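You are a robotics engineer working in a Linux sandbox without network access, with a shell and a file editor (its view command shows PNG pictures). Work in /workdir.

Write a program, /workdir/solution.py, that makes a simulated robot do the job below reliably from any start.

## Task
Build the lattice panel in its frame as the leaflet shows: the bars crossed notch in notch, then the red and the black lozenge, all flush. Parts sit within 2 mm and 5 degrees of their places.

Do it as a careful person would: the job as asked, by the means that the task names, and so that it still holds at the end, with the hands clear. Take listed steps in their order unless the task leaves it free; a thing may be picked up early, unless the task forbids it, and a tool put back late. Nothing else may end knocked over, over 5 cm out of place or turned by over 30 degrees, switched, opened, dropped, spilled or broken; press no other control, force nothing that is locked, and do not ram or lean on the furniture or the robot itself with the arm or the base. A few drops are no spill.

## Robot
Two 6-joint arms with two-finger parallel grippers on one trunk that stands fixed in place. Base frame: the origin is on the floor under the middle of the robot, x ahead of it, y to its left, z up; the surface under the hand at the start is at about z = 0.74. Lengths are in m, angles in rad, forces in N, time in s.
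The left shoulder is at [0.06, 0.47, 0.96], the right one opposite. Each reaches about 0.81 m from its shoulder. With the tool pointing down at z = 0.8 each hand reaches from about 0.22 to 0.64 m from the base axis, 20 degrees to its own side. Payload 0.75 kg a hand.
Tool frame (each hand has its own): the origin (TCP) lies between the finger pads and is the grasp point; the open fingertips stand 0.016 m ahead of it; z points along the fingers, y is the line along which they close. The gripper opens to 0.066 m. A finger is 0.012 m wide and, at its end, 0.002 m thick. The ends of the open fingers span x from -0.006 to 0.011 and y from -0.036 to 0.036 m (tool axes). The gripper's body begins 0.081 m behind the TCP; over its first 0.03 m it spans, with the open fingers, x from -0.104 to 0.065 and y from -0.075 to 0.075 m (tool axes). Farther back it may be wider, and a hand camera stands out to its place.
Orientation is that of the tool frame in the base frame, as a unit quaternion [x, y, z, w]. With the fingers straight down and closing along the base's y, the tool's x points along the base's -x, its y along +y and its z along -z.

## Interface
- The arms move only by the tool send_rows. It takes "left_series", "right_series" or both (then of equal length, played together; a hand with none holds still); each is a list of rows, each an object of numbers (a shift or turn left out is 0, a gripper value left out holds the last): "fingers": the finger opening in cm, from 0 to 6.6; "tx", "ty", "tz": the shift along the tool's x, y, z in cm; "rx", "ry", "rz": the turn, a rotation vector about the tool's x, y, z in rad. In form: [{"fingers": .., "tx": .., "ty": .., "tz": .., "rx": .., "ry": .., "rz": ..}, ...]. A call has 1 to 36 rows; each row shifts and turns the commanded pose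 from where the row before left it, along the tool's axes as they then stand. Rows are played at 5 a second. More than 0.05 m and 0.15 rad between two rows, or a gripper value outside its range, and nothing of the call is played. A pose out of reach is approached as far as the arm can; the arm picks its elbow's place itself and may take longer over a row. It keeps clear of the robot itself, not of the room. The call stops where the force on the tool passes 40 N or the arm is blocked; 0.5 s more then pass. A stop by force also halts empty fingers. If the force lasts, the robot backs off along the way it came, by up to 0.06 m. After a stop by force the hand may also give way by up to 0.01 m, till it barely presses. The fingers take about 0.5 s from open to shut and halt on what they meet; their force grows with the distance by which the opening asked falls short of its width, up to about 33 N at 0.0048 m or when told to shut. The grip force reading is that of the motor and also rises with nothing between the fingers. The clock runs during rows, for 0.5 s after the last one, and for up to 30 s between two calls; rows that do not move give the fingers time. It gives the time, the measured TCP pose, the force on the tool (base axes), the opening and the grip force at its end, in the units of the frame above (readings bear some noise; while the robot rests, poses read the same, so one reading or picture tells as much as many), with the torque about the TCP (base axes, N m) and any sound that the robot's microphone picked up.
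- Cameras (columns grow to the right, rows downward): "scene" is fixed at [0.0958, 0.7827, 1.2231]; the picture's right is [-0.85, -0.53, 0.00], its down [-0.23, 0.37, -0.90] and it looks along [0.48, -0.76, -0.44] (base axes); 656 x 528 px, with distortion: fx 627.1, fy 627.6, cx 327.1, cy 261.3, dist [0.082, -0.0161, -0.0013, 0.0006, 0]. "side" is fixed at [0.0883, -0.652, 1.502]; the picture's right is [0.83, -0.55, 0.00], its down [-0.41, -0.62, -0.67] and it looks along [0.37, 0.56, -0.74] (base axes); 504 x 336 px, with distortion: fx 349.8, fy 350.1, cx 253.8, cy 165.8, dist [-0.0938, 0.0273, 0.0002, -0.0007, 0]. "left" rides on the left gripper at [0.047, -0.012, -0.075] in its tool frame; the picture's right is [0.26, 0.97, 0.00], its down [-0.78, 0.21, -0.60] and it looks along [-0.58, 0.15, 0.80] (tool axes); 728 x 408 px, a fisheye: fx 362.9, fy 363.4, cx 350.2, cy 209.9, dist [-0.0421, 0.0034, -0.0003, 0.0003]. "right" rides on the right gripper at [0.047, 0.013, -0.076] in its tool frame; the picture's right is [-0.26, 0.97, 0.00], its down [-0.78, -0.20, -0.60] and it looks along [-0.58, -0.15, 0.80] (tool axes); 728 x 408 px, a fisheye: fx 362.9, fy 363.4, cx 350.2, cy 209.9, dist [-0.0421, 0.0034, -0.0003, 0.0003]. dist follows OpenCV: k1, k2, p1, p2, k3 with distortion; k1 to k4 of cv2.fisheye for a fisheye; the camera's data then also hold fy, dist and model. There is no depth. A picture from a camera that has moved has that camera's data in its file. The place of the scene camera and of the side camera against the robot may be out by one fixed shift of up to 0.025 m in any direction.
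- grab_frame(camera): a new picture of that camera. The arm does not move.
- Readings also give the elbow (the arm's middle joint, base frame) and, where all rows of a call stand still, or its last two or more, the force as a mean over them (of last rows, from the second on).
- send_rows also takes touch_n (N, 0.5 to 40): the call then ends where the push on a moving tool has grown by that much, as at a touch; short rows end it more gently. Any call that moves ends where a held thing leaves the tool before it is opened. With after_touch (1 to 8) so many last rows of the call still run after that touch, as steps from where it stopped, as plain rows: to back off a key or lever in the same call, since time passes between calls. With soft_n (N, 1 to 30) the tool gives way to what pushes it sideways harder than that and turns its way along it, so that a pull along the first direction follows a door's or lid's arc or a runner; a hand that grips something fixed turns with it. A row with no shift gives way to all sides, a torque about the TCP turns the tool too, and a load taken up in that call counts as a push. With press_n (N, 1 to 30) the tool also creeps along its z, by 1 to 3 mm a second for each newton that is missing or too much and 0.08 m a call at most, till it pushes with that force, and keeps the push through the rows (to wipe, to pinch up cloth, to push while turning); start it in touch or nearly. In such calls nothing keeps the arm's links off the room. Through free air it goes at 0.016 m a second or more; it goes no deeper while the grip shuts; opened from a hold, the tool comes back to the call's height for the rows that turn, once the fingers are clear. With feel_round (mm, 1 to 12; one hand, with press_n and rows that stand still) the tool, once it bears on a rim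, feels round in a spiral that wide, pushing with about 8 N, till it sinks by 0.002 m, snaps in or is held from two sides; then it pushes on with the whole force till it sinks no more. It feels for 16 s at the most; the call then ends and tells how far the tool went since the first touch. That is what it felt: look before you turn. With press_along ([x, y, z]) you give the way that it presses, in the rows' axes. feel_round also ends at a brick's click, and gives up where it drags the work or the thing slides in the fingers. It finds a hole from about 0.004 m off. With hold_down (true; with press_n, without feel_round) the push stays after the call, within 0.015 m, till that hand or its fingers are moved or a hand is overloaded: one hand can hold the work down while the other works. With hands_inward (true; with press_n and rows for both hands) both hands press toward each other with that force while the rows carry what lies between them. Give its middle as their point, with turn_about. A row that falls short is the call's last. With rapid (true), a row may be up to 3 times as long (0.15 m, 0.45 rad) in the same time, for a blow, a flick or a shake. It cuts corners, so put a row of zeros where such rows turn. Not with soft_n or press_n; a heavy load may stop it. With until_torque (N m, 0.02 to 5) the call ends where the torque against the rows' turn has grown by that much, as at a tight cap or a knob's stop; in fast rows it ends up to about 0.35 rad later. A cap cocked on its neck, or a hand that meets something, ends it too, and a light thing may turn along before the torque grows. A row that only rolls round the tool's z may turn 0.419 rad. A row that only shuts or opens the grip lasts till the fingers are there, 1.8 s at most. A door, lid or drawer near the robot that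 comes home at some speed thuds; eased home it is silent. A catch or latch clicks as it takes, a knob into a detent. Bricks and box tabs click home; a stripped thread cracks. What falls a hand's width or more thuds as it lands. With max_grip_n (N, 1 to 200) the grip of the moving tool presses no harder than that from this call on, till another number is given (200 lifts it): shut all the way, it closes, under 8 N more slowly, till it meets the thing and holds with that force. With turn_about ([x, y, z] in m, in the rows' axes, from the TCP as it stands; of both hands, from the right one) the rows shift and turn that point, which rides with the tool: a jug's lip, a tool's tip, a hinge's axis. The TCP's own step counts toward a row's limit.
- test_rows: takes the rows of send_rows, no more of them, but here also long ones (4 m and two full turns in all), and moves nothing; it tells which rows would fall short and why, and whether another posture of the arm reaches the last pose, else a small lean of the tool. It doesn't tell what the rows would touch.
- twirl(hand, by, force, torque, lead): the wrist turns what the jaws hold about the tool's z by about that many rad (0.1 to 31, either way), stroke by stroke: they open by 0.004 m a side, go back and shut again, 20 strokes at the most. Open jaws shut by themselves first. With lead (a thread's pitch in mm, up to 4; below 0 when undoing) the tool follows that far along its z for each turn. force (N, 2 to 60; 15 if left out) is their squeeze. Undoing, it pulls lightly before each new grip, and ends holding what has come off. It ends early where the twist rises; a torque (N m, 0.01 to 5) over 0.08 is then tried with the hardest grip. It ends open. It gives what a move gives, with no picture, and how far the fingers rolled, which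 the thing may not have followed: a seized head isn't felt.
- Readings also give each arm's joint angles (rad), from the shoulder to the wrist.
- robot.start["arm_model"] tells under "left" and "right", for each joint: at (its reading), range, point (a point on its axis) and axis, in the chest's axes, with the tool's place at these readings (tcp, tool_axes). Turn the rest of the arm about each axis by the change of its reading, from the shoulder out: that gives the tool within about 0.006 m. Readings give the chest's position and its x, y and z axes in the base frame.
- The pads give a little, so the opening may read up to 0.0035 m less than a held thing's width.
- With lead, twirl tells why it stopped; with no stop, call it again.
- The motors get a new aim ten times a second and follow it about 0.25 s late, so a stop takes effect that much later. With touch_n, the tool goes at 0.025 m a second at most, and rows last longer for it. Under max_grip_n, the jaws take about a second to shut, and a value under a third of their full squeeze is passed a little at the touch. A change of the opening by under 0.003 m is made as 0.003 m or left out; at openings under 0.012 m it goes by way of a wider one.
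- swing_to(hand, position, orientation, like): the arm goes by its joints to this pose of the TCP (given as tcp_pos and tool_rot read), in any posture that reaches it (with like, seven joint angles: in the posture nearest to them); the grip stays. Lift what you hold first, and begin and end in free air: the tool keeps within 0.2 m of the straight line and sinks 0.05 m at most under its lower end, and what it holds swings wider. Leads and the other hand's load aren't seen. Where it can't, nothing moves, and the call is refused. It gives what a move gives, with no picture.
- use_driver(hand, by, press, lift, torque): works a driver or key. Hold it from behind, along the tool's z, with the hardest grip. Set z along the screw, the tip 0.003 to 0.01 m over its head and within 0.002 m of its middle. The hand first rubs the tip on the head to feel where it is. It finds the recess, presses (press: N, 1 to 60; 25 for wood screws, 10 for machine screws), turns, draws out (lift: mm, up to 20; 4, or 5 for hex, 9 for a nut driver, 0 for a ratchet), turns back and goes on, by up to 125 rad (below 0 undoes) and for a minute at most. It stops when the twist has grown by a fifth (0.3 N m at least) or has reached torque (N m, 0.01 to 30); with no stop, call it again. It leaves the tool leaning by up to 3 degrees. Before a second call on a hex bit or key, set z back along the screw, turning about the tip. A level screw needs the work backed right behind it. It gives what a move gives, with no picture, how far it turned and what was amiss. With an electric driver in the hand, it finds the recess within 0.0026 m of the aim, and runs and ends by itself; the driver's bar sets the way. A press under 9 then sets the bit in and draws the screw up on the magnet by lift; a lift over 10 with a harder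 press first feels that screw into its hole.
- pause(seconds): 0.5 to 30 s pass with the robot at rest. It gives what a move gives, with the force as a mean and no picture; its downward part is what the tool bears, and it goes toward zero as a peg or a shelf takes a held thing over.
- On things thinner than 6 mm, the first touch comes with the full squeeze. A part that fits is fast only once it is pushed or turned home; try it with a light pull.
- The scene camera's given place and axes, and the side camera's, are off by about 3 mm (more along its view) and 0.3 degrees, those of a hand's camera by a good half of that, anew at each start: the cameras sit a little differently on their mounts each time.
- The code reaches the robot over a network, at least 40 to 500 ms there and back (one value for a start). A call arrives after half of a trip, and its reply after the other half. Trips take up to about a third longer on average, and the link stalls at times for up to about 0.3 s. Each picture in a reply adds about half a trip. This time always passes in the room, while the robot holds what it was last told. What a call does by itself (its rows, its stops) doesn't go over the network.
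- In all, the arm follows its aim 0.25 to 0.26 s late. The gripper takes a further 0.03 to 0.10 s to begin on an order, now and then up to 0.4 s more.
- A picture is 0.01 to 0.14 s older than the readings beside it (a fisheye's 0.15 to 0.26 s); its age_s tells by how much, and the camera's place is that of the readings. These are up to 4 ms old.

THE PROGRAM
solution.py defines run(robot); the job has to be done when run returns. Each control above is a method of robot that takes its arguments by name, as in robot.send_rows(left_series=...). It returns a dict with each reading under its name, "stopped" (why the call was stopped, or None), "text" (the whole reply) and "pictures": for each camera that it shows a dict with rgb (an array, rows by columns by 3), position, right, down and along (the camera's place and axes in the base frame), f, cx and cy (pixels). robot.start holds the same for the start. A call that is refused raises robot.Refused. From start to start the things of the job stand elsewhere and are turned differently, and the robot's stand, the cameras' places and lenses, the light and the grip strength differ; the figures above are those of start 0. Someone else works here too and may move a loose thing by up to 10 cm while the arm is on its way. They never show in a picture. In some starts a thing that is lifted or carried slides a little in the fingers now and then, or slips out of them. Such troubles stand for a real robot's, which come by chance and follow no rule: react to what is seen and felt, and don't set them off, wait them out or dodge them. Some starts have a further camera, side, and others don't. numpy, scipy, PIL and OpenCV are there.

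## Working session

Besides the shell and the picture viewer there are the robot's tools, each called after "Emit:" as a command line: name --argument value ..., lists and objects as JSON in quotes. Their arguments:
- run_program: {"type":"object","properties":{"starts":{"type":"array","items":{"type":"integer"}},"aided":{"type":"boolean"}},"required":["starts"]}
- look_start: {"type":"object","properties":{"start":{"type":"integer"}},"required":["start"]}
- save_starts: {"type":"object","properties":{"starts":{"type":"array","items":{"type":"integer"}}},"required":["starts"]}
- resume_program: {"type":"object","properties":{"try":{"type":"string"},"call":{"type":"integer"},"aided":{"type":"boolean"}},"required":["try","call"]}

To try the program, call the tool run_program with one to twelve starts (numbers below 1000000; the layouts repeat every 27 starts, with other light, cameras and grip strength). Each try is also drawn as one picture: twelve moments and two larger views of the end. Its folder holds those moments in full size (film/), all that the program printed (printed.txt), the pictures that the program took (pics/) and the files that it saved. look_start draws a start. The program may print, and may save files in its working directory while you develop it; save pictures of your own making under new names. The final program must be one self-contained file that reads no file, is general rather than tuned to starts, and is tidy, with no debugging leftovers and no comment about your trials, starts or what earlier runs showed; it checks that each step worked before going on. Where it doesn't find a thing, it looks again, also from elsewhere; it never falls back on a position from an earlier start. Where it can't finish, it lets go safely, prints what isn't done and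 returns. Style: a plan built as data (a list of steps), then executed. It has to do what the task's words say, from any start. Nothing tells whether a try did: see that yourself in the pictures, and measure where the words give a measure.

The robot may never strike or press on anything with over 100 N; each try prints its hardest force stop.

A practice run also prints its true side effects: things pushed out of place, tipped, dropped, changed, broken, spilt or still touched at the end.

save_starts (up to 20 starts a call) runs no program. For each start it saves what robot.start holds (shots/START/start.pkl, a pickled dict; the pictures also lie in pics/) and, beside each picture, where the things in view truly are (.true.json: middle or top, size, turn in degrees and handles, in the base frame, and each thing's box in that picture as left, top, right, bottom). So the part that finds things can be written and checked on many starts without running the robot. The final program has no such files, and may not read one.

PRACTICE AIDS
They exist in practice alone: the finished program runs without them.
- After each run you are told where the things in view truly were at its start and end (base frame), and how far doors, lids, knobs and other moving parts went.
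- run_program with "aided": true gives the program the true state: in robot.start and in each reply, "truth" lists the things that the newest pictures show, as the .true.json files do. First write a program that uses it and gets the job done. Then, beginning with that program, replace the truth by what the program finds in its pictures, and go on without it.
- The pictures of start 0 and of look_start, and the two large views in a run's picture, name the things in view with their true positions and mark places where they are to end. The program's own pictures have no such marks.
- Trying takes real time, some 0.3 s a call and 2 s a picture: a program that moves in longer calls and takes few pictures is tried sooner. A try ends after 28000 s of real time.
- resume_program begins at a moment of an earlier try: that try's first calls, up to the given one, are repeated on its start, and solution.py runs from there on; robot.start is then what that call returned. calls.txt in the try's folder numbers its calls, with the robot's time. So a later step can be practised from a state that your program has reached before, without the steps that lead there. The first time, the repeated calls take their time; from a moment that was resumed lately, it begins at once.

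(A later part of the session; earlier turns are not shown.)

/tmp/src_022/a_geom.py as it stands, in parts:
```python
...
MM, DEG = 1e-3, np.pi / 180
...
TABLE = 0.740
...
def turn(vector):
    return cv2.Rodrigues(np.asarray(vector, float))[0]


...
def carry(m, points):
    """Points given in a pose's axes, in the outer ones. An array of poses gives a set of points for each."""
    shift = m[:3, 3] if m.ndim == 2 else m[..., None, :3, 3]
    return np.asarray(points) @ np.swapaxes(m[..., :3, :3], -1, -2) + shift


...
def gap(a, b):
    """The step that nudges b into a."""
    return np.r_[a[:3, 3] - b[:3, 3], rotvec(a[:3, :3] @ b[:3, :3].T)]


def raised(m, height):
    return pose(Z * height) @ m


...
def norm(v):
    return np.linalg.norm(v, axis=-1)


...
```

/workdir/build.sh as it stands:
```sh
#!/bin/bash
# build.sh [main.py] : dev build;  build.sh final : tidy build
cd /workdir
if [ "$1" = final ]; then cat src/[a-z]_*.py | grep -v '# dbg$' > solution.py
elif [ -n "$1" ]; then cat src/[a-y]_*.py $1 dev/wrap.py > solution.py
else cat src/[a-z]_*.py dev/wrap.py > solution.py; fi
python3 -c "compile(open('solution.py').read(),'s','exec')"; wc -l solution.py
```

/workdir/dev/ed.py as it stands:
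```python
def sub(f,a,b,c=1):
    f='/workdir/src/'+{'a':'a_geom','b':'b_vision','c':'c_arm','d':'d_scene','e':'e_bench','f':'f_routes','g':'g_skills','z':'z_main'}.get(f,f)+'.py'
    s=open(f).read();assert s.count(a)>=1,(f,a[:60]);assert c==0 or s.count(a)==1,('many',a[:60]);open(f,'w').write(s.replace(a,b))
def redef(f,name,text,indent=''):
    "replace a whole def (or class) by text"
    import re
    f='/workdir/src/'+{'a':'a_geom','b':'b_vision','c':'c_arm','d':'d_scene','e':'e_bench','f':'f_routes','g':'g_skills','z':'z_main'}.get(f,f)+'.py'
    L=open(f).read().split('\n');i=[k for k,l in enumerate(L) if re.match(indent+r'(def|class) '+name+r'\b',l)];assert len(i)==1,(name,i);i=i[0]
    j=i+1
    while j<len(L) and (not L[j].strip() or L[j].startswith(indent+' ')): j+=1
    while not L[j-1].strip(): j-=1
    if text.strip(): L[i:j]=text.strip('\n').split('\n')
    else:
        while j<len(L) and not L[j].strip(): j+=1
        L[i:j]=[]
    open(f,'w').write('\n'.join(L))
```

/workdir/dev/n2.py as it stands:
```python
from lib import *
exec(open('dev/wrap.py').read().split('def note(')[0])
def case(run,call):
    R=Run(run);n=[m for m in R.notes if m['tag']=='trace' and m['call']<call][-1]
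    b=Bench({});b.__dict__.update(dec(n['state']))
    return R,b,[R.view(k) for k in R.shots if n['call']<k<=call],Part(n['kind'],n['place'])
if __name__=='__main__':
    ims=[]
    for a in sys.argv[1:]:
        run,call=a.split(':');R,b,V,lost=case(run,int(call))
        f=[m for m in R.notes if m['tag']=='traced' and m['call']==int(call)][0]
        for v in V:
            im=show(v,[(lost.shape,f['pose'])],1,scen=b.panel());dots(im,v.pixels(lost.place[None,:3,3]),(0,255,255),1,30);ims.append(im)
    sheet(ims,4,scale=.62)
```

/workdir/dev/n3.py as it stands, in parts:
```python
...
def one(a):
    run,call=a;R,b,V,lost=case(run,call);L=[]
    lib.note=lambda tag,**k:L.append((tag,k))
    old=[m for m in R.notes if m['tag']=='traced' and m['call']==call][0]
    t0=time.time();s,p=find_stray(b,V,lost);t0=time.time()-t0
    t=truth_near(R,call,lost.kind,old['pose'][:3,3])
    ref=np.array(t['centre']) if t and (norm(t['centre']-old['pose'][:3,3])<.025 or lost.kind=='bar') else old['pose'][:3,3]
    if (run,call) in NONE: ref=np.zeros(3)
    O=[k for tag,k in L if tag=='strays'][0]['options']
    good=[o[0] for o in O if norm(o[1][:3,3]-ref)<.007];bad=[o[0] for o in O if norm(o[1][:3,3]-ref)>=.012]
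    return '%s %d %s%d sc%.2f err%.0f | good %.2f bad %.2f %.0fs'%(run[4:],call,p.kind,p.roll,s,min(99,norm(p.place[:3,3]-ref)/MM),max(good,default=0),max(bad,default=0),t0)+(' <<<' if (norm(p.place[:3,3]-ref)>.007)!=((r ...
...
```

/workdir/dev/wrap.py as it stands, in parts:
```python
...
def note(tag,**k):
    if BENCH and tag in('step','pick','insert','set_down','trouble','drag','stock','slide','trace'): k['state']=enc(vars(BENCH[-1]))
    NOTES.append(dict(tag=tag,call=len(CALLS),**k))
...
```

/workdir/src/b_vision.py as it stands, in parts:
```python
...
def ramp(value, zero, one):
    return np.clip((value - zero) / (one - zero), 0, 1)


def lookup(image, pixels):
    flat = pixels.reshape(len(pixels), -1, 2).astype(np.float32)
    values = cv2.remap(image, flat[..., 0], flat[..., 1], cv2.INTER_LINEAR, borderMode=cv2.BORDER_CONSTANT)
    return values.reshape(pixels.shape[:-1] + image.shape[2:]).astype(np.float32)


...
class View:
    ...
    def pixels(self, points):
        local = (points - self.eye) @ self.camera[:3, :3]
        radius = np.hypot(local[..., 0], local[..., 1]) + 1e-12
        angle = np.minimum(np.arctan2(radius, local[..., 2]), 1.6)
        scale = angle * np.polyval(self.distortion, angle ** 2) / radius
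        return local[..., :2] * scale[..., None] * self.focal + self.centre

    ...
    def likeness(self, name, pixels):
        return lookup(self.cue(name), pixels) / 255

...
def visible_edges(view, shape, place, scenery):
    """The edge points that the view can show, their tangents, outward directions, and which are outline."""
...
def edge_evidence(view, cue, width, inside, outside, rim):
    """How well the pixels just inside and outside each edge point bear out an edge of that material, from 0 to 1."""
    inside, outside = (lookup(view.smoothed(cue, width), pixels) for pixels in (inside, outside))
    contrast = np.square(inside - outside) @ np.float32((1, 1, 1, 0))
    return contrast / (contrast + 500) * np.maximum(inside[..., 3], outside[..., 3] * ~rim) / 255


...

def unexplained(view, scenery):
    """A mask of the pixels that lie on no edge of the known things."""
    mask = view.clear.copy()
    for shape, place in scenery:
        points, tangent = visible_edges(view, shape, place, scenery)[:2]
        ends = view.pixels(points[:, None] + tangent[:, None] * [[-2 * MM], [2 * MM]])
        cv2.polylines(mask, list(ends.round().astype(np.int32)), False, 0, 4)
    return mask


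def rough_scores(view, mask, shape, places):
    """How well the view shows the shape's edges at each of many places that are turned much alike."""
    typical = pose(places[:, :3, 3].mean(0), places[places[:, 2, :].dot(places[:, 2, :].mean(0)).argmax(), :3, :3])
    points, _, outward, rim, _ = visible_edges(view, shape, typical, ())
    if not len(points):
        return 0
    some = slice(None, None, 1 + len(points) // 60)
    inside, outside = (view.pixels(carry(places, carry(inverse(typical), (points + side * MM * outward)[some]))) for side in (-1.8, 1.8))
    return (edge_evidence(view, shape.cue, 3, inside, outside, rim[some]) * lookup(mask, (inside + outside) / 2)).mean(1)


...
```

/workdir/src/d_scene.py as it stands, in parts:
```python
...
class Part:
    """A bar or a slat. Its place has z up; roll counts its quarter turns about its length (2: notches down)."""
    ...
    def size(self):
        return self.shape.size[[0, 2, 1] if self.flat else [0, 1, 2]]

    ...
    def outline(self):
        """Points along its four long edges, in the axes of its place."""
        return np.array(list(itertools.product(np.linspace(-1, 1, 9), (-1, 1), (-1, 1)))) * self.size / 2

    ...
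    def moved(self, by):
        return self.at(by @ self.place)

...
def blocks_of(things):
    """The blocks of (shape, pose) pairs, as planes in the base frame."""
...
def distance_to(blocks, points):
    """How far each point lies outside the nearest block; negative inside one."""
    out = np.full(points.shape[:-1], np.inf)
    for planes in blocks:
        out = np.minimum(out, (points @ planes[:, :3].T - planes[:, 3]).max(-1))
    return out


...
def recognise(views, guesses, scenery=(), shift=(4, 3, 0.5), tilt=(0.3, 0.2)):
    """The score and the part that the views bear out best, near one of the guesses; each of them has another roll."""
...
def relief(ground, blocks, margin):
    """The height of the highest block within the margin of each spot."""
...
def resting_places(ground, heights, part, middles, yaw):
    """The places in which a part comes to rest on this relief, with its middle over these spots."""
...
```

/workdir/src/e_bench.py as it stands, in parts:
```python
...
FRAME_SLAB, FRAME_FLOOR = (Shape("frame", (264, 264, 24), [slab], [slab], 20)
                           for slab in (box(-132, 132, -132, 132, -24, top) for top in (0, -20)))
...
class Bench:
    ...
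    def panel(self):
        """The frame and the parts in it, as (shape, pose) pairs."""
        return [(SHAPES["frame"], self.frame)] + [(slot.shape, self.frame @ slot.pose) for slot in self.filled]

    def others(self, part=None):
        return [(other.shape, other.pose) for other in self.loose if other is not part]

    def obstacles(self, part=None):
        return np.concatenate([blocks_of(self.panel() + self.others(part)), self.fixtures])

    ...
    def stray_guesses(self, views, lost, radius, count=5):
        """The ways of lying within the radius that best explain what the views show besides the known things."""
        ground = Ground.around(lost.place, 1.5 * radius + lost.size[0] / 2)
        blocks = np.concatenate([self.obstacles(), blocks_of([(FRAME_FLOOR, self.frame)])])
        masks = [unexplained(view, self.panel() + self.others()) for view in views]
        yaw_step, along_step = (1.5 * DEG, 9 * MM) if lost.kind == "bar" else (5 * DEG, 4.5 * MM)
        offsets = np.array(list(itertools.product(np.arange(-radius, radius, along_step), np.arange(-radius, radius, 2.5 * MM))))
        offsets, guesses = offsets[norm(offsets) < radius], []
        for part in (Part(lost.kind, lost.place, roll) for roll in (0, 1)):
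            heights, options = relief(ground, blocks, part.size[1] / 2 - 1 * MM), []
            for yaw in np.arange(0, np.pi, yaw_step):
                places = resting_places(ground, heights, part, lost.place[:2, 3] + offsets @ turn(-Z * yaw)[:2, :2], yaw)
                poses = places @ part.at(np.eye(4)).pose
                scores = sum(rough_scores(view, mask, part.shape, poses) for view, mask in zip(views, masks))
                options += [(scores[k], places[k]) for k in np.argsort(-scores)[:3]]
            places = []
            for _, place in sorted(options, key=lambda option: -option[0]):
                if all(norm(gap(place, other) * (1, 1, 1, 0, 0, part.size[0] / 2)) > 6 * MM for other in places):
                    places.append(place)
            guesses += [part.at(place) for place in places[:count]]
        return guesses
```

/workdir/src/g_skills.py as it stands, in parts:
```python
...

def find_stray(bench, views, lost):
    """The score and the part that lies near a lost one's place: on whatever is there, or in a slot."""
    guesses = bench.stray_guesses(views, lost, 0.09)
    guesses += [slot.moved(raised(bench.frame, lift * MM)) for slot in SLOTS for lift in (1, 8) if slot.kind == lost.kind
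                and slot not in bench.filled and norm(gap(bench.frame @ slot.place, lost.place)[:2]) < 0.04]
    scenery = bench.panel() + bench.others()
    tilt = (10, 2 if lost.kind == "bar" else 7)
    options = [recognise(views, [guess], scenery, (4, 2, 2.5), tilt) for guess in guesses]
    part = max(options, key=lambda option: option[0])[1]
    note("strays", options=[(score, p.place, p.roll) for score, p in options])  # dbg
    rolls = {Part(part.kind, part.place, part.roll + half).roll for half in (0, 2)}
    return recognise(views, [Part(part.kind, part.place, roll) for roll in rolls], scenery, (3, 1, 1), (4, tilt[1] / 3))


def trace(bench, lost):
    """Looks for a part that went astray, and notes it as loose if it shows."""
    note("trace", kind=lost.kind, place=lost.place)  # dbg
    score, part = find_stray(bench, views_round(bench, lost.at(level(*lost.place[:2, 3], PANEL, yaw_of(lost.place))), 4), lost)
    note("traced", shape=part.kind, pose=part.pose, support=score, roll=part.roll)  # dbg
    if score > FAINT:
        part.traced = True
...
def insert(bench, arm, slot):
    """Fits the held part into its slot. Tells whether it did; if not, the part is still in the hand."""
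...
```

```bash
cd /workdir; cat > dev/tmp.py <<'E'
import sys;sys.path.insert(0,'dev')
from ed import *
redef('b','unexplained','''
def overlook(view, scenery):
    """Makes the view blind to the edges of the known things."""
    for shape, place in scenery:
        points, tangent = visible_edges(view, shape, place, scenery)[:2]
        ends = view.pixels(points[:, None] + tangent[:, None] * [[-2 * MM], [2 * MM]])
        cv2.polylines(view.clear, list(ends.round().astype(np.int32)), False, 0, 3)
''')
sub('b','def rough_scores(view, mask, shape, places)','def rough_scores(view, shape, places)')
sub('b','''    return (edge_evidence(view, shape.cue, 3, inside, outside, rim[some]) * lookup(mask, (inside + outside) / 2)).mean(1)''',
'''    weight = lookup(view.clear, (inside + outside) / 2) * (0.4 + 0.6 * view.likeness(shape.cue, inside))
    return (weight * edge_evidence(view, shape.cue, 3, inside, outside, rim[some])).mean(1)''')
sub('e','''        masks = [unexplained(view, self.panel() + self.others()) for view in views]
''','')
sub('e','''sum(rough_scores(view, mask, part.shape, poses) for view, mask in zip(views, masks))''','''sum(rough_scores(view, part.shape, poses) for view in views)''')
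sub('e','''part.size[1] / 2 - 1 * MM), []''','''part.size[1] / 4), []''')
sub('e','''        blocks = np.concatenate([self.obstacles(), blocks_of([(FRAME_FLOOR, self.frame)])])
''','''        blocks = blocks_of(self.panel() + self.others() + [(FRAME_FLOOR, self.frame)])
''')
sub('e','''        for part in (Part(lost.kind, lost.place, roll) for roll in (0, 1)):
            heights, options = relief(ground, blocks, part.size[1] / 4), []
            for yaw in np.arange(0, np.pi, yaw_step):
                places = resting_places(ground, heights, part, lost.place[:2, 3] + offsets @ turn(-Z * yaw)[:2, :2], yaw)
''','''        for part in (Part(lost.kind, lost.place, roll) for roll in (0, 1)):
            heights, options = relief(ground, blocks, part.size[1] / 4), []
            with_fixtures = np.maximum(heights, relief(ground, self.fixtures, 0))
            for yaw in np.arange(0, np.pi, yaw_step):
                middles = lost.place[:2, 3] + offsets @ turn(-Z * yaw)[:2, :2]
                low, high = (resting_places(ground, under, part, middles, yaw) for under in (heights, with_fixtures))
                places = np.concatenate([low, high[high[:, 2, 3] > low[:, 2, 3] + 2 * MM]])
''')
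redef('g','find_stray','''
def find_stray(bench, views, lost):
    """The score and the part that lies near a lost one's place: on whatever is there, or in a slot."""
    scenery = bench.panel() + bench.others()
    for view in views:
        overlook(view, scenery)
    tilt, options = (10, 2 if lost.kind == "bar" else 7), []
    for guess in bench.stray_guesses(views, lost, 0.09):
        score, part = recognise(views, [guess], scenery, (4, 2, 2), tilt)
        points = carry(part.place, np.linspace(part.outline[:4], part.outline[-4:], 60))
        overlap = -min(distance_to(blocks_of(scenery), points).min(), points[..., 2].min() - TABLE)
        options.append((score - 0.2 * ramp(overlap, 2 * MM, 4 * MM), part))
    options += [recognise(views, [slot.moved(raised(bench.frame, lift * MM))], scenery, (1, 1, 2), (2, tilt[1]))
                for slot in SLOTS for lift in (1, 8)
                if slot.kind == lost.kind and slot not in bench.filled and norm(gap(bench.frame @ slot.place, lost.place)[:2]) < 0.04]
    score, part = max(options, key=lambda option: option[0])
    note("strays", options=[(score, p.place, p.roll) for score, p in options])  # dbg
    rolls = {Part(part.kind, part.place, part.roll + half).roll for half in (0, 2)}
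    return score, recognise(views, [Part(part.kind, part.place, roll) for roll in rolls], scenery, (3, 1, 1), (4, tilt[1] / 3))[1]
''')
E
python3 dev/tmp.py; time ./r dev/n3.py '023*'
```

```text
start17 148 bar0 sc0.76 err2 | good 0.76 bad 0.54 19s
start17 242 bar2 sc0.69 err3 | good 0.69 bad 0.30 29s
start17 250 bar2 sc0.71 err3 | good 0.71 bad 0.42 22s
start17 345 bar3 sc0.58 err3 | good 0.58 bad 0.33 20s
start17 505 red1 sc0.79 err0 | good 0.79 bad 0.00 14s
start17 610 red1 sc0.65 err4 | good 0.65 bad 0.35 9s
start17 768 black0 sc0.59 err0 | good 0.59 bad 0.20 9s
start17 845 black1 sc0.71 err0 | good 0.71 bad 0.34 10s
start17 971 black1 sc0.77 err4 | good 0.77 bad 0.00 15s
start17 1060 black1 sc0.68 err0 | good 0.68 bad 0.35 8s
start21 101 black0 sc0.66 err3 | good 0.66 bad 0.39 12s
start21 264 bar1 sc0.67 err6 | good 0.67 bad 0.42 23s
start21 318 bar1 sc0.63 err4 | good 0.63 bad 0.21 22s
start21 423 bar3 sc0.40 err99 | good 0.00 bad 0.40 23s <<<
start23 229 bar2 sc0.64 err3 | good 0.64 bad 0.34 27s
start23 307 red1 sc0.70 err4 | good 0.70 bad 0.28 8s
start23 411 red0 sc0.62 err4 | good 0.62 bad 0.24 9s
start23 505 red0 sc0.73 err5 | good 0.73 bad 0.29 10s
start23 617 black1 sc0.59 err3 | good 0.59 bad 0.32 9s
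start23 796 black0 sc0.74 err0 | good 0.74 bad 0.00 16s
start24 167 bar0 sc0.60 err4 | good 0.60 bad 0.27 24s
start25 102 black0 sc0.62 err3 | good 0.62 bad 0.28 10s
start25 224 bar0 sc0.79 err2 | good 0.79 bad 0.51 24s
start25 380 red0 sc0.83 err0 | good 0.83 bad 0.00 9s
start25 461 red0 sc0.71 err2 | good 0.71 bad 0.31 9s
start27 132 bar0 sc0.58 err2 | good 0.58 bad 0.23 23s
start27 226 bar2 sc0.66 err2 | good 0.66 bad 0.39 23s
start27 321 bar2 sc0.50 err3 | good 0.50 bad 0.43 19s
start27 378 bar1 sc0.59 err2 | good 0.59 bad 0.43 19s
start27 469 red0 sc0.10 err99 | good 0.00 bad 0.10 9s
start27 563 red0 sc0.10 err99 | good 0.00 bad 0.10 9s
start27 572 red1 sc0.80 err2 | good 0.80 bad 0.00 9s
start27 693 red1 sc0.19 err99 | good 0.00 bad 0.19 9s
start27 751 red0 sc0.18 err99 | good 0.00 bad 0.18 8s
start30 237 bar2 sc0.52 err6 | good 0.52 bad 0.39 20s
start41 114 bar0 sc0.58 err4 | good 0.58 bad 0.35 19s
start53 154 bar0 sc0.60 err2 | good 0.60 bad 0.31 19s
real	4m59.580s
user	9m28.605s
sys	0m11.753s
```

```bash
cd /workdir && ./build.sh && wc -l src/* solution.py && cat src/z_main.py
```

```text
2085 solution.py
   138 src/a_geom.py
   524 src/b_vision.py
   154 src/c_arm.py
   186 src/d_scene.py
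   166 src/e_bench.py
   295 src/f_routes.py
   396 src/g_skills.py
   178 src/z_main.py
  2085 solution.py
  4122 total


# ---------------------------------------------------------------- the steps

def look_over(bench):
    """Photographs the table, calibrates both arms on the frame and takes stock."""
    views = []
    for hand in ("right", "left"):
        bench.arms[hand].jump(resting_pose(hand))
    for arm in bench.arms.values():
        own = bench.take_views(arm, TABLE_VIEWS)
        arm.model.cast = colour_cast(own)
        views += [view.calibrate(arm.model) for view in own]
        views += bench.take_views(arm, FRAME_VIEWS, find_frame(views)[1][:2, 3])
    models, bench.frame, sightings = calibrate(views, {hand: arm.model for hand, arm in bench.arms.items()})
    for hand, arm in bench.arms.items():
        if sum(view.hand == hand for view, *_ in sightings) < 2:
            raise Trouble(f"the {hand} camera does not make out the frame")
    for hand, arm in bench.arms.items():
        arm.model = models[hand]
    note("cal", models={h: vars(models[h]) for h in HANDS}, frame=bench.frame, n=len(sightings))  # dbg
    bench.home = bench.frame
    bench.take_stock(views)


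def look_again(bench):
    """Finds the frame and the loose parts anew, from other places than the last time."""
    bench.surveys += 1
    origin = 0.035 * turn(Z * 2.4 * bench.surveys)[:2, 0]
    views = [view for arm in bench.arms.values() for view in bench.take_views(arm, TABLE_VIEWS, origin)]
    rough = find_frame(views)[1]
    rough = level(*rough[:3, 3], yaw_of(bench.frame) + wrap(yaw_of(rough) - yaw_of(bench.frame), np.pi / 2))
    moved = gap(rough, bench.frame)
    if norm(moved[:2]) > 6 * MM or abs(moved[5]) > 3 * DEG:
        bench.frame = rough
    if norm(moved[:2]) > 20 * MM:
        bench.home = nudged(bench.home, moved)
    for arm in bench.arms.values():
        views += bench.take_views(arm, FRAME_VIEWS[1:3], bench.frame[:2, 3])
        sight_frame(bench, views[-2], arm.held and arm.held.moved(views[-2].tool))
    for lost in bench.astray:
        if bench.lacking(lost.kind) > 0:
            trace(bench, lost)
    bench.take_stock(views)
    bench.astray = [lost for lost in bench.astray if bench.lacking(lost.kind) > 0]


def get_hold(bench, choose):
    """Gets a part into a hand, held by its faces, by the way that choose() names; gives that arm."""
    for _ in range(6):
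        take = choose()
        if take is None or not np.isfinite(take.cost):
            raise Trouble("no such part is in sight and within reach")
        if take.grip is None:
            slide_clear(bench, take.arm, take.part)
        elif pick(bench, take):
            return hand_over(bench, take.arm) if take.arm.held.flat else take.arm
    raise Trouble("the part cannot be taken")


def move_frame(bench, shift):
    """Stands aside what is in the way, then shifts the frame."""
    for part in in_the_way(bench, shift):
        arm = get_hold(bench, lambda: best_take(bench, part, 0 if part.flat else part.roll, lambda hand: 0))
        spots, costs = free_spots(bench, arm.held, [swept_block(bench, shift)])
        set_down(bench, arm, spots, costs + 3 * norm(spots[:, :2, 3] - bench.frame[:2, 3] - shift[:2]))
    drag_frame(bench, shift)


def bring_within_reach(bench, slots):
    shift = best_shift(bench, slots)
    if shift.any():
        move_frame(bench, shift)


def fill(bench, slot):
    """Fetches a part for the slot and fits it, standing it down for a new grip or the other hand where that helps."""
    if slot not in bench.filled and not np.isfinite([seat_costs(bench, arm, slot, grips(slot)[0]).min() for arm in bench.arms.values()]).any():
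        bring_within_reach(bench, [slot] + [other for other in SLOTS if other is not slot and other not in bench.filled])
    for _ in range(4):
        if slot in bench.filled:
            return
        relay = Relay(bench, slot)
        parts = [part for part in bench.loose if part.kind == slot.kind and (part.flat or part.roll == slot.roll)]
        parts = [part for part in parts if part.traced or bench.floor_under(part) == PANEL] or parts
        arm = get_hold(bench, lambda: min((best_take(bench, part, slot.roll, relay.finish) for part in parts),
                                          key=lambda take: take.cost, default=None))
        grip = inverse(arm.held.place)[None]
        by_spot = (relay.onward + spot_costs(bench, arm, relay.spots, grip)[..., 0]).min(initial=np.inf)
        if held_seat_costs(bench, arm, slot).min() < by_spot + 1 and insert(bench, arm, slot):
            see_home(bench, slot)
        else:
            relay = Relay(bench, slot)
            set_down(bench, arm, relay.spots, relay.onward + 1.5 * norm(relay.spots[:, :2, 3] - arm.tool[:2, 3]))
    if slot not in bench.filled:
        raise Trouble("the part does not go in")


def put_frame_back(bench):
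    shift = 0 * X if bench.home is None else gap(bench.home, bench.frame)[:3] * (1, 1, 0)
    if norm(shift) > 25 * MM:
        shares = [share for share in np.arange(0.9, 0.1, -0.1) if can_shift(bench, share * shift)]
        if shares:
            move_frame(bench, shift * shares[0])


def withdraw(bench):
    for arm in bench.arms.values():
        bench.travel(arm, resting_pose(arm.hand), OPEN, alone=False)


def lift_hands(bench):
    """Opens a hand that has no proper hold, and lifts both clear."""
    for arm in bench.arms.values():
        if not holds(arm):
            bench.astray += [arm.held.moved(arm.tool)] if arm.held else []
            arm.held = None
            arm.set_fingers(min(OPEN, max(arm.opening + 8 * MM, RELEASE)))
    for arm in bench.arms.values():
        if arm.tool[2, 3] < 0.85:
            arm.glide(raised(arm.tool, 45 * MM))
        arm.jump(bench.cleared(arm, raised(arm.tool, 10 * MM)))


def empty_hands(bench):
    for arm in bench.arms.values():
        if holds(arm):
            spots, costs = free_spots(bench, arm.held)
            set_down(bench, arm, spots, costs + 3 * norm(spots[:, :2, 3] - arm.tool[:2, 3]))


@dataclass
class Step:
    text: str
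    action: object
    arguments: tuple = ()


def slot_name(slot):
    name = ("lower bar", "", "upper bar")[slot.roll] if slot.kind == "bar" else NAMES[slot.kind]
    return f"{name} {[other for other in SLOTS if (other.kind, other.roll) == (slot.kind, slot.roll)].index(slot) + 1}"


PLAN = [Step("look over the table", look_over),
        Step("bring the frame within reach", bring_within_reach, (SLOTS,)),
        *[Step(f"fit {slot_name(slot)}", fill, (slot,)) for slot in SLOTS],
        Step("put the frame back", put_frame_back),
        Step("take the hands away", withdraw)]
GIVING_UP = [Step("lift the hands", lift_hands), Step("put down what they hold", empty_hands), *PLAN[-2:]]


def attempt(robot, bench, step, tries=7):
    """Does a step. After any trouble it looks again, puts down what it holds and has another go."""
    for count in range(tries):
        try:
            if count:
                lift_hands(bench)
            if count and bench.home is not None:
                look_again(bench)
                empty_hands(bench)
            note("step", text=step.text)  # dbg
            step.action(bench, *step.arguments)
            return True
        except (Trouble, robot.Refused) as trouble:
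            print(f"{step.text}: {trouble}")
            note("trouble", text=str(trouble))  # dbg
    return False


def run(robot):
    bench = Bench({hand: Arm(robot, hand) for hand in HANDS})
    for index, step in enumerate(PLAN):
        if not attempt(robot, bench, step):
            print("Not done: " + ", ".join(left.text for left in PLAN[index:-1]))
            for last in GIVING_UP:
                attempt(robot, bench, last, 1)
            return
    print("The panel is built.")
```

```bash
cd /workdir && cat src/g_skills.py
```

```text
# ---------------------------------------------------------------- looking closely

FAINT, FAIR, PLAIN = 0.42, 0.53, 0.68   # scores for how well a picture shows a thing in a pose


def planar(place, shift, yaw):
    return spread(place, np.r_[np.ones(2) * shift, 1e-3], (1e-3, 1e-3, yaw))


def sight_frame(bench, view, held=None):
    """Updates the frame's place from a view; gives its pose as that view's arm has to take it."""
    known, slack = bench.frame, camera_spread(view, bench.frame, 0.7, 0.15)
    shape = frame_with(tuple(slot for slot in bench.filled if slot.kind == "bar"))
    in_hand = [(held.shape, held.pose)] if held else []
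    best, found = 0, known
    for doubt, radii in ((planar(known, 2, 0.7), (10, 5, 3, 2)), (planar(known, 10, 4), (28, 16, 8, 3, 2))):
        rough = fit(view, SHAPES["frame"], known, doubt + slack, bench.panel()[1:] + in_hand, radii).pose
        for shift in ((1.5, 1.5), (8, 1), (1, 8)):      # the rails alone may leave one direction open
            if best < PLAIN:
                place, score = search([view], shape, rough, planar(rough, shift, 0.3) + slack, in_hand)
                best, found = max((best, found), (score, place), key=lambda option: option[0])
    note("frame", shape="frame", pose=found, support=best, step=gap(found, known))  # dbg
    if best < FAIR:
        raise Trouble("the frame is not where it was")
    found = fit(view, shape, found, planar(found, 0.5, 0.15) + slack / 4, in_hand, (3, 2)).pose
    bench.frame = level(*found[:2, 3], PANEL, yaw_of(found))
    return found


def squared(place):
    """A held part's place in the tool's axes, as the two pads line it up."""
    axis = place[:3, 1] * np.sign(place[1, 1])
    out = pose(TIP) @ pose(rotation=turn(unit(np.cross(axis, Y)) * np.arccos(min(1.0, axis[1])))) @ pose(-TIP) @ place
    out[1, 3] = 0
    return out


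def sight_held(arm, view):
    """Measures how the part sits in the fingers, where it may have slid or swung. Tells whether it could."""
    held = arm.held
    guess, pinch = view.tool @ squared(held.place), carry(view.tool, TIP)
    fits = []
    for sink, pitch in itertools.product((0, 3, 6, 9), (0, 3, -3, 6, -6, 10, -10, 15, -15, 20, -20, 26, -26)):
        start = nudged(pose(pinch), np.r_[-Z * sink * MM, guess[:3, 1] * pitch * DEG]) @ pose(-pinch) @ guess
        doubt = spread(start, (1, 0.4, 1), (0.8, 1, 0.3), pinch)
        fits.append(fit(view, held.shape, held.at(start).pose, doubt, radii=(3, 3, 3, 2)))
        if fits[0].support > 0.78:
            break
    found = max(fits, key=lambda f: f.support)
    if found.support < max(0.78, fits[0].support + 0.2):
        found = fits[0]
    note("held", shape=held.kind, pose=found.pose, support=found.support, tries=[f.support for f in fits], step=gap(inverse(guess) @ found.pose, held.at(np.eye(4)).pose), roll=held.roll, guess=guess)  # dbg
    if found.support > 0.55:
        held.pose = inverse(view.tool) @ found.pose
    return found.support > 0.55


def viewing_pose(part, grip):
    """Where the camera sees all of a part that is to be taken with this grip."""
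    behind = part.size[0] / 2 + (carry(grip, TIP) @ grip[:3, 0] if part.kind == "bar" else 0) * -1
    tool = part.place @ grip @ pose((behind - 15 * MM, 0, -0.045 - 0.17 * part.size[0]))
    return raised(tool, max(0.0, CARRYING_HEIGHT - carry(tool, TIP)[2]))


def sight_loose(bench, view, part):
    """Finds a loose part anew close by. Tells whether it lies as it was thought to."""
    scenery = bench.panel() + bench.others(part)
    if part.traced:
        support, found = recognise([view], [part], scenery, (2, 2, 0.5))
        least = 0.6 * FAINT
    else:
        yaws = yaw_of(part.place) + np.arange(-12, 13, 3) * DEG
        ground = Ground.around(part.place, part.size[0] / 2 + 0.04)
        rough = ground.matches([view], part.shape, part.place[2, 3] + part.size[2] / 2 - 2 * MM, yaws, 1, 12 * MM)[0][1]
        options = [recognise([view], level_guesses(part.kind, start, bench.floor_under(part)), scenery) for start in (part.place, rough)]
        support, found = max(options, key=lambda option: option[0])
        least = FAINT if found.roll == part.roll else PLAIN
    step = gap(found.place, part.place)
    note("loose", shape=part.kind, pose=found.pose, support=support, score=0, step=step, roll=(part.roll, found.roll))  # dbg
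    if support < least:
        bench.loose.remove(part)
        bench.astray.append(part)
        raise Trouble(f"a {NAMES[part.kind]} is not where it was")
    as_thought = found.roll == part.roll and norm(step[:3]) < 7 * MM and norm(step[3:]) < 7 * DEG
    part.place, part.roll = found.place, found.roll
    return as_thought


def views_round(bench, part, count):
    """Pictures of a part's place from sides that differ."""
    views, rays = [], [turn(Z * 2.4 * bench.surveys) @ unit(X - Z)]
    for _ in range(count):
        _, arm, tool, ray = min(side_views(bench, part, 0.18), key=lambda option: option[0] + 9 * ramp(rays @ option[3], 0.75, 1).sum())
        bench.travel(arm, tool, OPEN)
        views.append(arm.look())
        rays.append(ray)
    return views


def find_stray(bench, views, lost):
    """The score and the part that lies near a lost one's place: on whatever is there, or in a slot."""
    scenery = bench.panel() + bench.others()
    for view in views:
        overlook(view, scenery)
    tilt, options = (10, 2 if lost.kind == "bar" else 7), []
    for guess in bench.stray_guesses(views, lost, 0.09):
        score, part = recognise(views, [guess], scenery, (4, 2, 2), tilt)
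        points = carry(part.place, np.linspace(part.outline[:4], part.outline[-4:], 60))
        overlap = -min(distance_to(blocks_of(scenery), points).min(), points[..., 2].min() - TABLE)
        options.append((score - 0.2 * ramp(overlap, 2 * MM, 4 * MM), part))
    options += [recognise(views, [slot.moved(raised(bench.frame, lift * MM))], scenery, (1, 1, 2), (2, tilt[1]))
                for slot in SLOTS for lift in (1, 8)
                if slot.kind == lost.kind and slot not in bench.filled and norm(gap(bench.frame @ slot.place, lost.place)[:2]) < 0.04]
    score, part = max(options, key=lambda option: option[0])
    note("strays", options=[(score, p.place, p.roll) for score, p in options])  # dbg
    rolls = {Part(part.kind, part.place, part.roll + half).roll for half in (0, 2)}
    return score, recognise(views, [Part(part.kind, part.place, roll) for roll in rolls], scenery, (3, 1, 1), (4, tilt[1] / 3))[1]


def trace(bench, lost):
    """Looks for a part that went astray, and notes it as loose if it shows."""
    note("trace", kind=lost.kind, place=lost.place)  # dbg
    score, part = find_stray(bench, views_round(bench, lost.at(level(*lost.place[:2, 3], PANEL, yaw_of(lost.place))), 4), lost)
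    note("traced", shape=part.kind, pose=part.pose, support=score, roll=part.roll)  # dbg
    if score > FAINT:
        part.traced = True
        bench.loose.append(part)


def sight_slot(bench, slot):
    """Looks at a slot from the side. Gives how well a part shows there, and how proud its two ends stand."""
    _, arm, tool, _ = side_views(bench, slot.moved(bench.frame), 0.11)[0]
    bench.travel(arm, tool, OPEN)
    view = arm.look()
    frame = sight_frame(bench, view)
    seat = frame @ slot.place
    scenery = [(SHAPES["frame"], frame)] + [(other.shape, frame @ other.pose) for other in bench.filled if other is not slot]
    options = []
    for lift, doubt in ((0, 0.5), (3, 2), (9, 3)):
        start = raised(seat, lift * MM)
        place, score = search([view], slot.shape, slot.at(start).pose,
                              spread(start, (0.4, 0.3, doubt), (1, doubt * MM / slot.size[0] * 2 / DEG, 0.3)), scenery)
        options.append((score - 0.04 * bool(lift), place))
    score, place = max(options, key=lambda option: option[0])
    ends = carry(inverse(seat) @ place, np.outer((-0.5, 0.5), X * slot.size[0]))[:, 2]
    note("slot", shape=slot.kind, pose=place, support=[o[0] for o in options], seen=0, ends=ends, slot=SLOTS.index(slot), seat=seat, frame=frame)  # dbg
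    return score, ends


# ---------------------------------------------------------------- handling parts

NAMES = {"bar": "bar", "red": "red slat", "black": "black slat"}


def holds(arm):
    return arm.held is not None and -3.5 * MM < arm.opening - arm.held.size[1] < 2 * MM


def check_hold(arm):
    if not holds(arm):
        raise Trouble(f"the {arm.hand} hand has no proper hold of the {NAMES[arm.held.kind]}")


def close_on(arm, part):
    """Shuts the fingers on a part and notes how it sits in them."""
    held = part.at(squared(inverse(arm.tool) @ part.place))
    arm.held = held if held.place[0, 0] < 0 else held.turned()
    arm.set_fingers(0)
    check_hold(arm)


def let_go(arm, play=8 * MM):
    """Opens the fingers a little. Gives the part where it was left."""
    part, arm.held = arm.held.moved(arm.tool), None
    arm.set_fingers(part.size[1] + play)
    return part


def pick(bench, take):
    """Takes a loose part. Tells whether it did; a part that lies otherwise than thought needs a new choice."""
    arm, part = take.arm, take.part
    note("pick", hand=arm.hand, kind=part.kind, place=part.place, grip=take.grip, cost=take.cost, opening=take.opening)  # dbg
    bench.travel(arm, viewing_pose(part, take.grip), OPEN)
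    if not sight_loose(bench, arm.look(), part):
        return False
    target = part.place @ take.grip
    bench.misses.append(target)
    arm.glide(raised(target, 16 * MM), 20 * MM, take.opening)
    arm.glide(target, 6 * MM)
    note("reach", miss=gap(inverse(part.place) @ arm.tool, take.grip))  # dbg
    if norm(gap(arm.tool, target)[:3]) > 3.5 * MM:
        arm.glide(target, 3 * MM)
    depth = lambda tool: part.size[2] / 2 - carry(inverse(part.place) @ tool, TIP)[2]
    if depth(arm.tool) < 0.4 * depth(target):
        raise Trouble(f"the fingers came down on something by the {NAMES[part.kind]}")
    bench.loose.remove(part)
    close_on(arm, part)
    arm.glide(raised(arm.tool, bench.cleared(arm, arm.tool)[2, 3] - arm.tool[2, 3]), 10 * MM)
    check_hold(arm)
    bench.misses.pop()
    sight_held(arm, arm.look())
    return True


def hover(bench, arm, place):
    """Brings the held part over a place and takes a picture."""
    bench.travel(arm, bench.cleared(arm, place @ inverse(arm.held.place)))
    check_hold(arm)
    return arm.look()


def set_down(bench, arm, spots, costs):
    """Stands the held part on the best of these spots."""
    costs = costs + spot_costs(bench, arm, spots, inverse(arm.held.place)[None])[..., 0]
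    if not np.isfinite(costs).any():
        raise Trouble("there is no room to put the part down")
    way, index = np.unravel_index(costs.argmin(), costs.shape)
    spot = spots[index] @ HALF_TURNS[way]
    note("set_down", hand=arm.hand, spot=spot)  # dbg
    sight_held(arm, hover(bench, arm, spot))
    at = lambda height: raised(spot, height * MM) @ inverse(arm.held.place)
    arm.glide(at(5), 14 * MM)
    arm.follow([at(height) for height in (3, 1, -1)])
    arm.push(-2 * Z, -3.5 * Z, -3.5 * Z)
    check_hold(arm)
    arm.push(-1 * Z)
    part = let_go(arm, 14 * MM)
    note("left", miss=gap(inverse(spot) @ part.place, np.eye(4)))  # dbg
    part.place = level(*part.place[:2, 3], spot[2, 3], yaw_of(part.place))
    bench.loose.append(part)
    arm.glide(raised(arm.tool, 16 * MM), 8 * MM)
    return part


def work_in(arm, seat):
    """Lowers the held part into its seat, anew where it lands on the rim, stirring where it binds. Tells whether it went in."""
    def at(height, aside=0.0):
        return seat @ pose((0, aside * MM, height * MM)) @ inverse(arm.held.place)

    def offset():
        check_hold(arm)
        return gap(arm.tool @ arm.held.place, seat)[:3] / MM

    def sinks_to(goal, aside=0.0):
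        now = offset()[2]
        arm.follow([at(height, aside) for height in np.linspace(now, goal, 2 + int(abs(now - goal) / 2.5))[1:]])
        note("height", at=gap(inverse(seat) @ arm.tool @ arm.held.place, np.eye(4)))  # dbg
        return offset()[2]

    for aside in (0, 0, 1, -1):
        arm.glide(at(25, aside), 8 * MM)
        if norm(gap(arm.tool, at(25, aside))[:2]) > 1.5 * MM:
            arm.glide(at(23.5, aside), 3 * MM)
        note("height", at=gap(inverse(seat) @ arm.tool @ arm.held.place, np.eye(4)))  # dbg
        if sinks_to(13, aside) < 17:
            break
    else:
        return False
    for goal in (5, -2):
        sinks_to(goal)
        for down, sideways in ((2.5, 1.5), (4, 2.2)):
            if offset()[2] > goal + 3.2:
                arm.stir(down, sideways, -offset())
                note("stirred", at=gap(inverse(seat) @ arm.tool @ arm.held.place, np.eye(4)))  # dbg
        if offset()[2] > 8.5:
            return False
    return offset()[2] < 5 or arm.held.kind != "bar"


def insert(bench, arm, slot):
    """Fits the held part into its slot. Tells whether it did; if not, the part is still in the hand."""
    for offset in (0, 1.2 * MM, -1.2 * MM):
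        costs = held_seat_costs(bench, arm, slot)
        if not np.isfinite(costs.min()):
            return False
        way = costs.argmin()
        seat = slot.place @ HALF_TURNS[way] @ pose(offset * X)
        note("insert", hand=arm.hand, slot=SLOTS.index(slot), cost=costs.min(), held=arm.held.place)  # dbg
        view = hover(bench, arm, bench.frame @ seat)
        if not sight_held(arm, view) and slot.kind == "bar":
            return False
        frame = sight_frame(bench, view, arm.held.moved(view.tool))
        if not np.isfinite(held_seat_costs(bench, arm, slot)[way]):
            return False
        went_in = work_in(arm, frame @ seat)
        arm.push(-1 * Z)
        if went_in:
            bench.astray.append(let_go(arm))
            arm.glide(raised(arm.tool, 22 * MM), 8 * MM)
            return True
        arm.glide(raised(arm.tool, 24 * MM), 6 * MM)
    return False


def press_on(bench, part, offset):
    """Works a part down under the shut fingertips."""
    options = [(*touching_pose(bench, arm, part, offset), arm) for arm in bench.arms.values()]
    cost, tool, arm = min(options, key=lambda option: option[0])
    if np.isfinite(cost):
        bench.travel(arm, bench.cleared(arm, tool), 0)
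        arm.glide(raised(tool, 3 * MM), 8 * MM)
        arm.follow([raised(tool, -depth * MM) for depth in (0, 2, 3)])
        arm.stir(4, 1.5, part.place[:3, 1])
        for _ in range(2):
            arm.push(-4 * Z, -7 * Z, -7 * Z)
        note("pressed", height=(arm.tool - tool)[2, 3] / MM)  # dbg
        arm.push(-1 * Z)
        arm.glide(raised(arm.tool, 15 * MM), 8 * MM)


def see_home(bench, slot):
    """Makes sure that the slot's part sits flush, pressing it down where it stands proud."""
    for presses_left in (2, 1, 0):
        score, ends = sight_slot(bench, slot)
        if score > 0.25 and ends.max() < (1.5 if presses_left else 2.5) * MM:
            bench.filled.append(slot)
            bench.astray.pop()
            return
        if presses_left:
            side = np.sign(ends[1] - ends[0])
            press_on(bench, slot.moved(raised(bench.frame, max(0.0, ends @ (0.5 - 0.33 * side, 0.5 + 0.33 * side)))), 0.33 * side * slot.size[0])
    raise Trouble(f"the {NAMES[slot.kind]} does not sit flush")


def hand_over(bench, giver):
    """Passes a part that lay flat to the other hand, which takes it by its faces. Gives that arm."""
    side = SIDE[giver.hand]
    taker = bench.arms["right" if side > 0 else "left"]
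    upright = spin(X, side * np.pi / 2)
    place = level(0.36, 0, 0.86, 0) @ spin(X, -side * 45 * DEG)
    bench.travel(giver, place @ inverse(giver.held.place))
    check_hold(giver)
    sight_held(giver, giver.look())
    held = giver.held.moved(giver.tool)
    part = Part(held.kind, held.place @ upright, roll_after_handover(giver, held.roll))
    grip = grip_pose((29 if part.kind == "bar" else 14) * MM, 0, -10 * DEG)
    bench.travel(taker, part.place @ grip @ pose((10 * MM, 0, -50 * MM)), 30 * MM, alone=False)
    found, score = search([taker.look()], part.shape, part.pose, spread(part.place, 1.5, 1.5))
    note("offered", shape=part.kind, pose=found, support=score, step=gap(found, part.pose))  # dbg
    if score > FAINT:
        part.pose = found
    taker.glide(part.place @ grip @ pose(-14 * MM * Z), 14 * MM)
    taker.glide(part.place @ grip, 5 * MM)
    note("reach", miss=gap(inverse(part.place) @ taker.tool, grip))  # dbg
    close_on(taker, part)
    let_go(giver, 16 * MM)
    giver.glide(giver.tool @ pose(-50 * MM * Z), 12 * MM)
    check_hold(taker)
    sight_held(taker, taker.look())
    return taker


def slide_clear(bench, arm, part):
    """Draws a flat part out under a fingertip, to where it can be gripped."""
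    tool = touching_pose(bench, arm, part)[1]
    bench.travel(arm, viewing_pose(part, inverse(part.place) @ tool), OPEN)
    if not sight_loose(bench, arm.look(), part):
        return
    tool = touching_pose(bench, arm, part)[1]
    shift = best_slide(bench, arm, part, tool)
    note("slide", shift=shift, place=part.place)  # dbg
    arm.glide(raised(tool, 10 * MM), 16 * MM, 0)
    arm.follow([raised(tool, -depth * MM) for depth in (-6, -2, 2, 6, 9)])
    arm.follow(between(raised(tool, -9 * MM), pose(shift) @ raised(tool, -9 * MM), 2 + int(norm(shift) / (4 * MM))))
    part.place = pose((arm.tool - tool)[:3, 3] * (1, 1, 0)) @ part.place
    arm.glide(raised(arm.tool, 20 * MM), 6 * MM)


def drag_frame(bench, shift):
    """Shifts the frame over the table by one of its rails."""
    cost, arm, grip = rail_grip(bench, shift)
    if not np.isfinite(cost):
        raise Trouble("no rail of the frame can be gripped")
    note("drag", hand=arm.hand, shift=shift, grip=grip, frame=bench.frame)  # dbg
    bench.travel(arm, raised(bench.frame @ grip, 60 * MM), OPEN)
    target = sight_frame(bench, arm.look()) @ grip
    arm.glide(raised(target, 18 * MM), 20 * MM, RAIL_OPENING)
    arm.glide(target, 6 * MM)
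    arm.set_fingers(0)
    if not 14 * MM < arm.opening < 23 * MM:
        raise Trouble("the hand missed the frame's rail")
    start = arm.tool
    goal = pose(shift) @ start
    arm.glide(goal, 8 * MM, free=False)
    lag = gap(goal, arm.tool)[:3].clip(-8 * MM, 8 * MM) * (1, 1, 0)
    arm.follow([pose(lag * 0.5) @ goal, pose(lag * 0.8) @ goal])
    arm.glide(arm.tool)
    moved = arm.tool @ inverse(start) @ bench.frame
    bench.frame = level(*moved[:2, 3], PANEL, yaw_of(moved))
    note("dragged", lag=lag, miss=gap(arm.tool, goal))  # dbg
    arm.set_fingers(RAIL_OPENING)
    arm.glide(raised(arm.tool, 18 * MM), 8 * MM)
    bench.travel(arm, bench.cleared(arm, hand_pose(bench.frame[:3, 3] + (-0.1, 0.03 * SIDE[arm.hand], 0.16))), OPEN)
    sight_frame(bench, arm.look())
```

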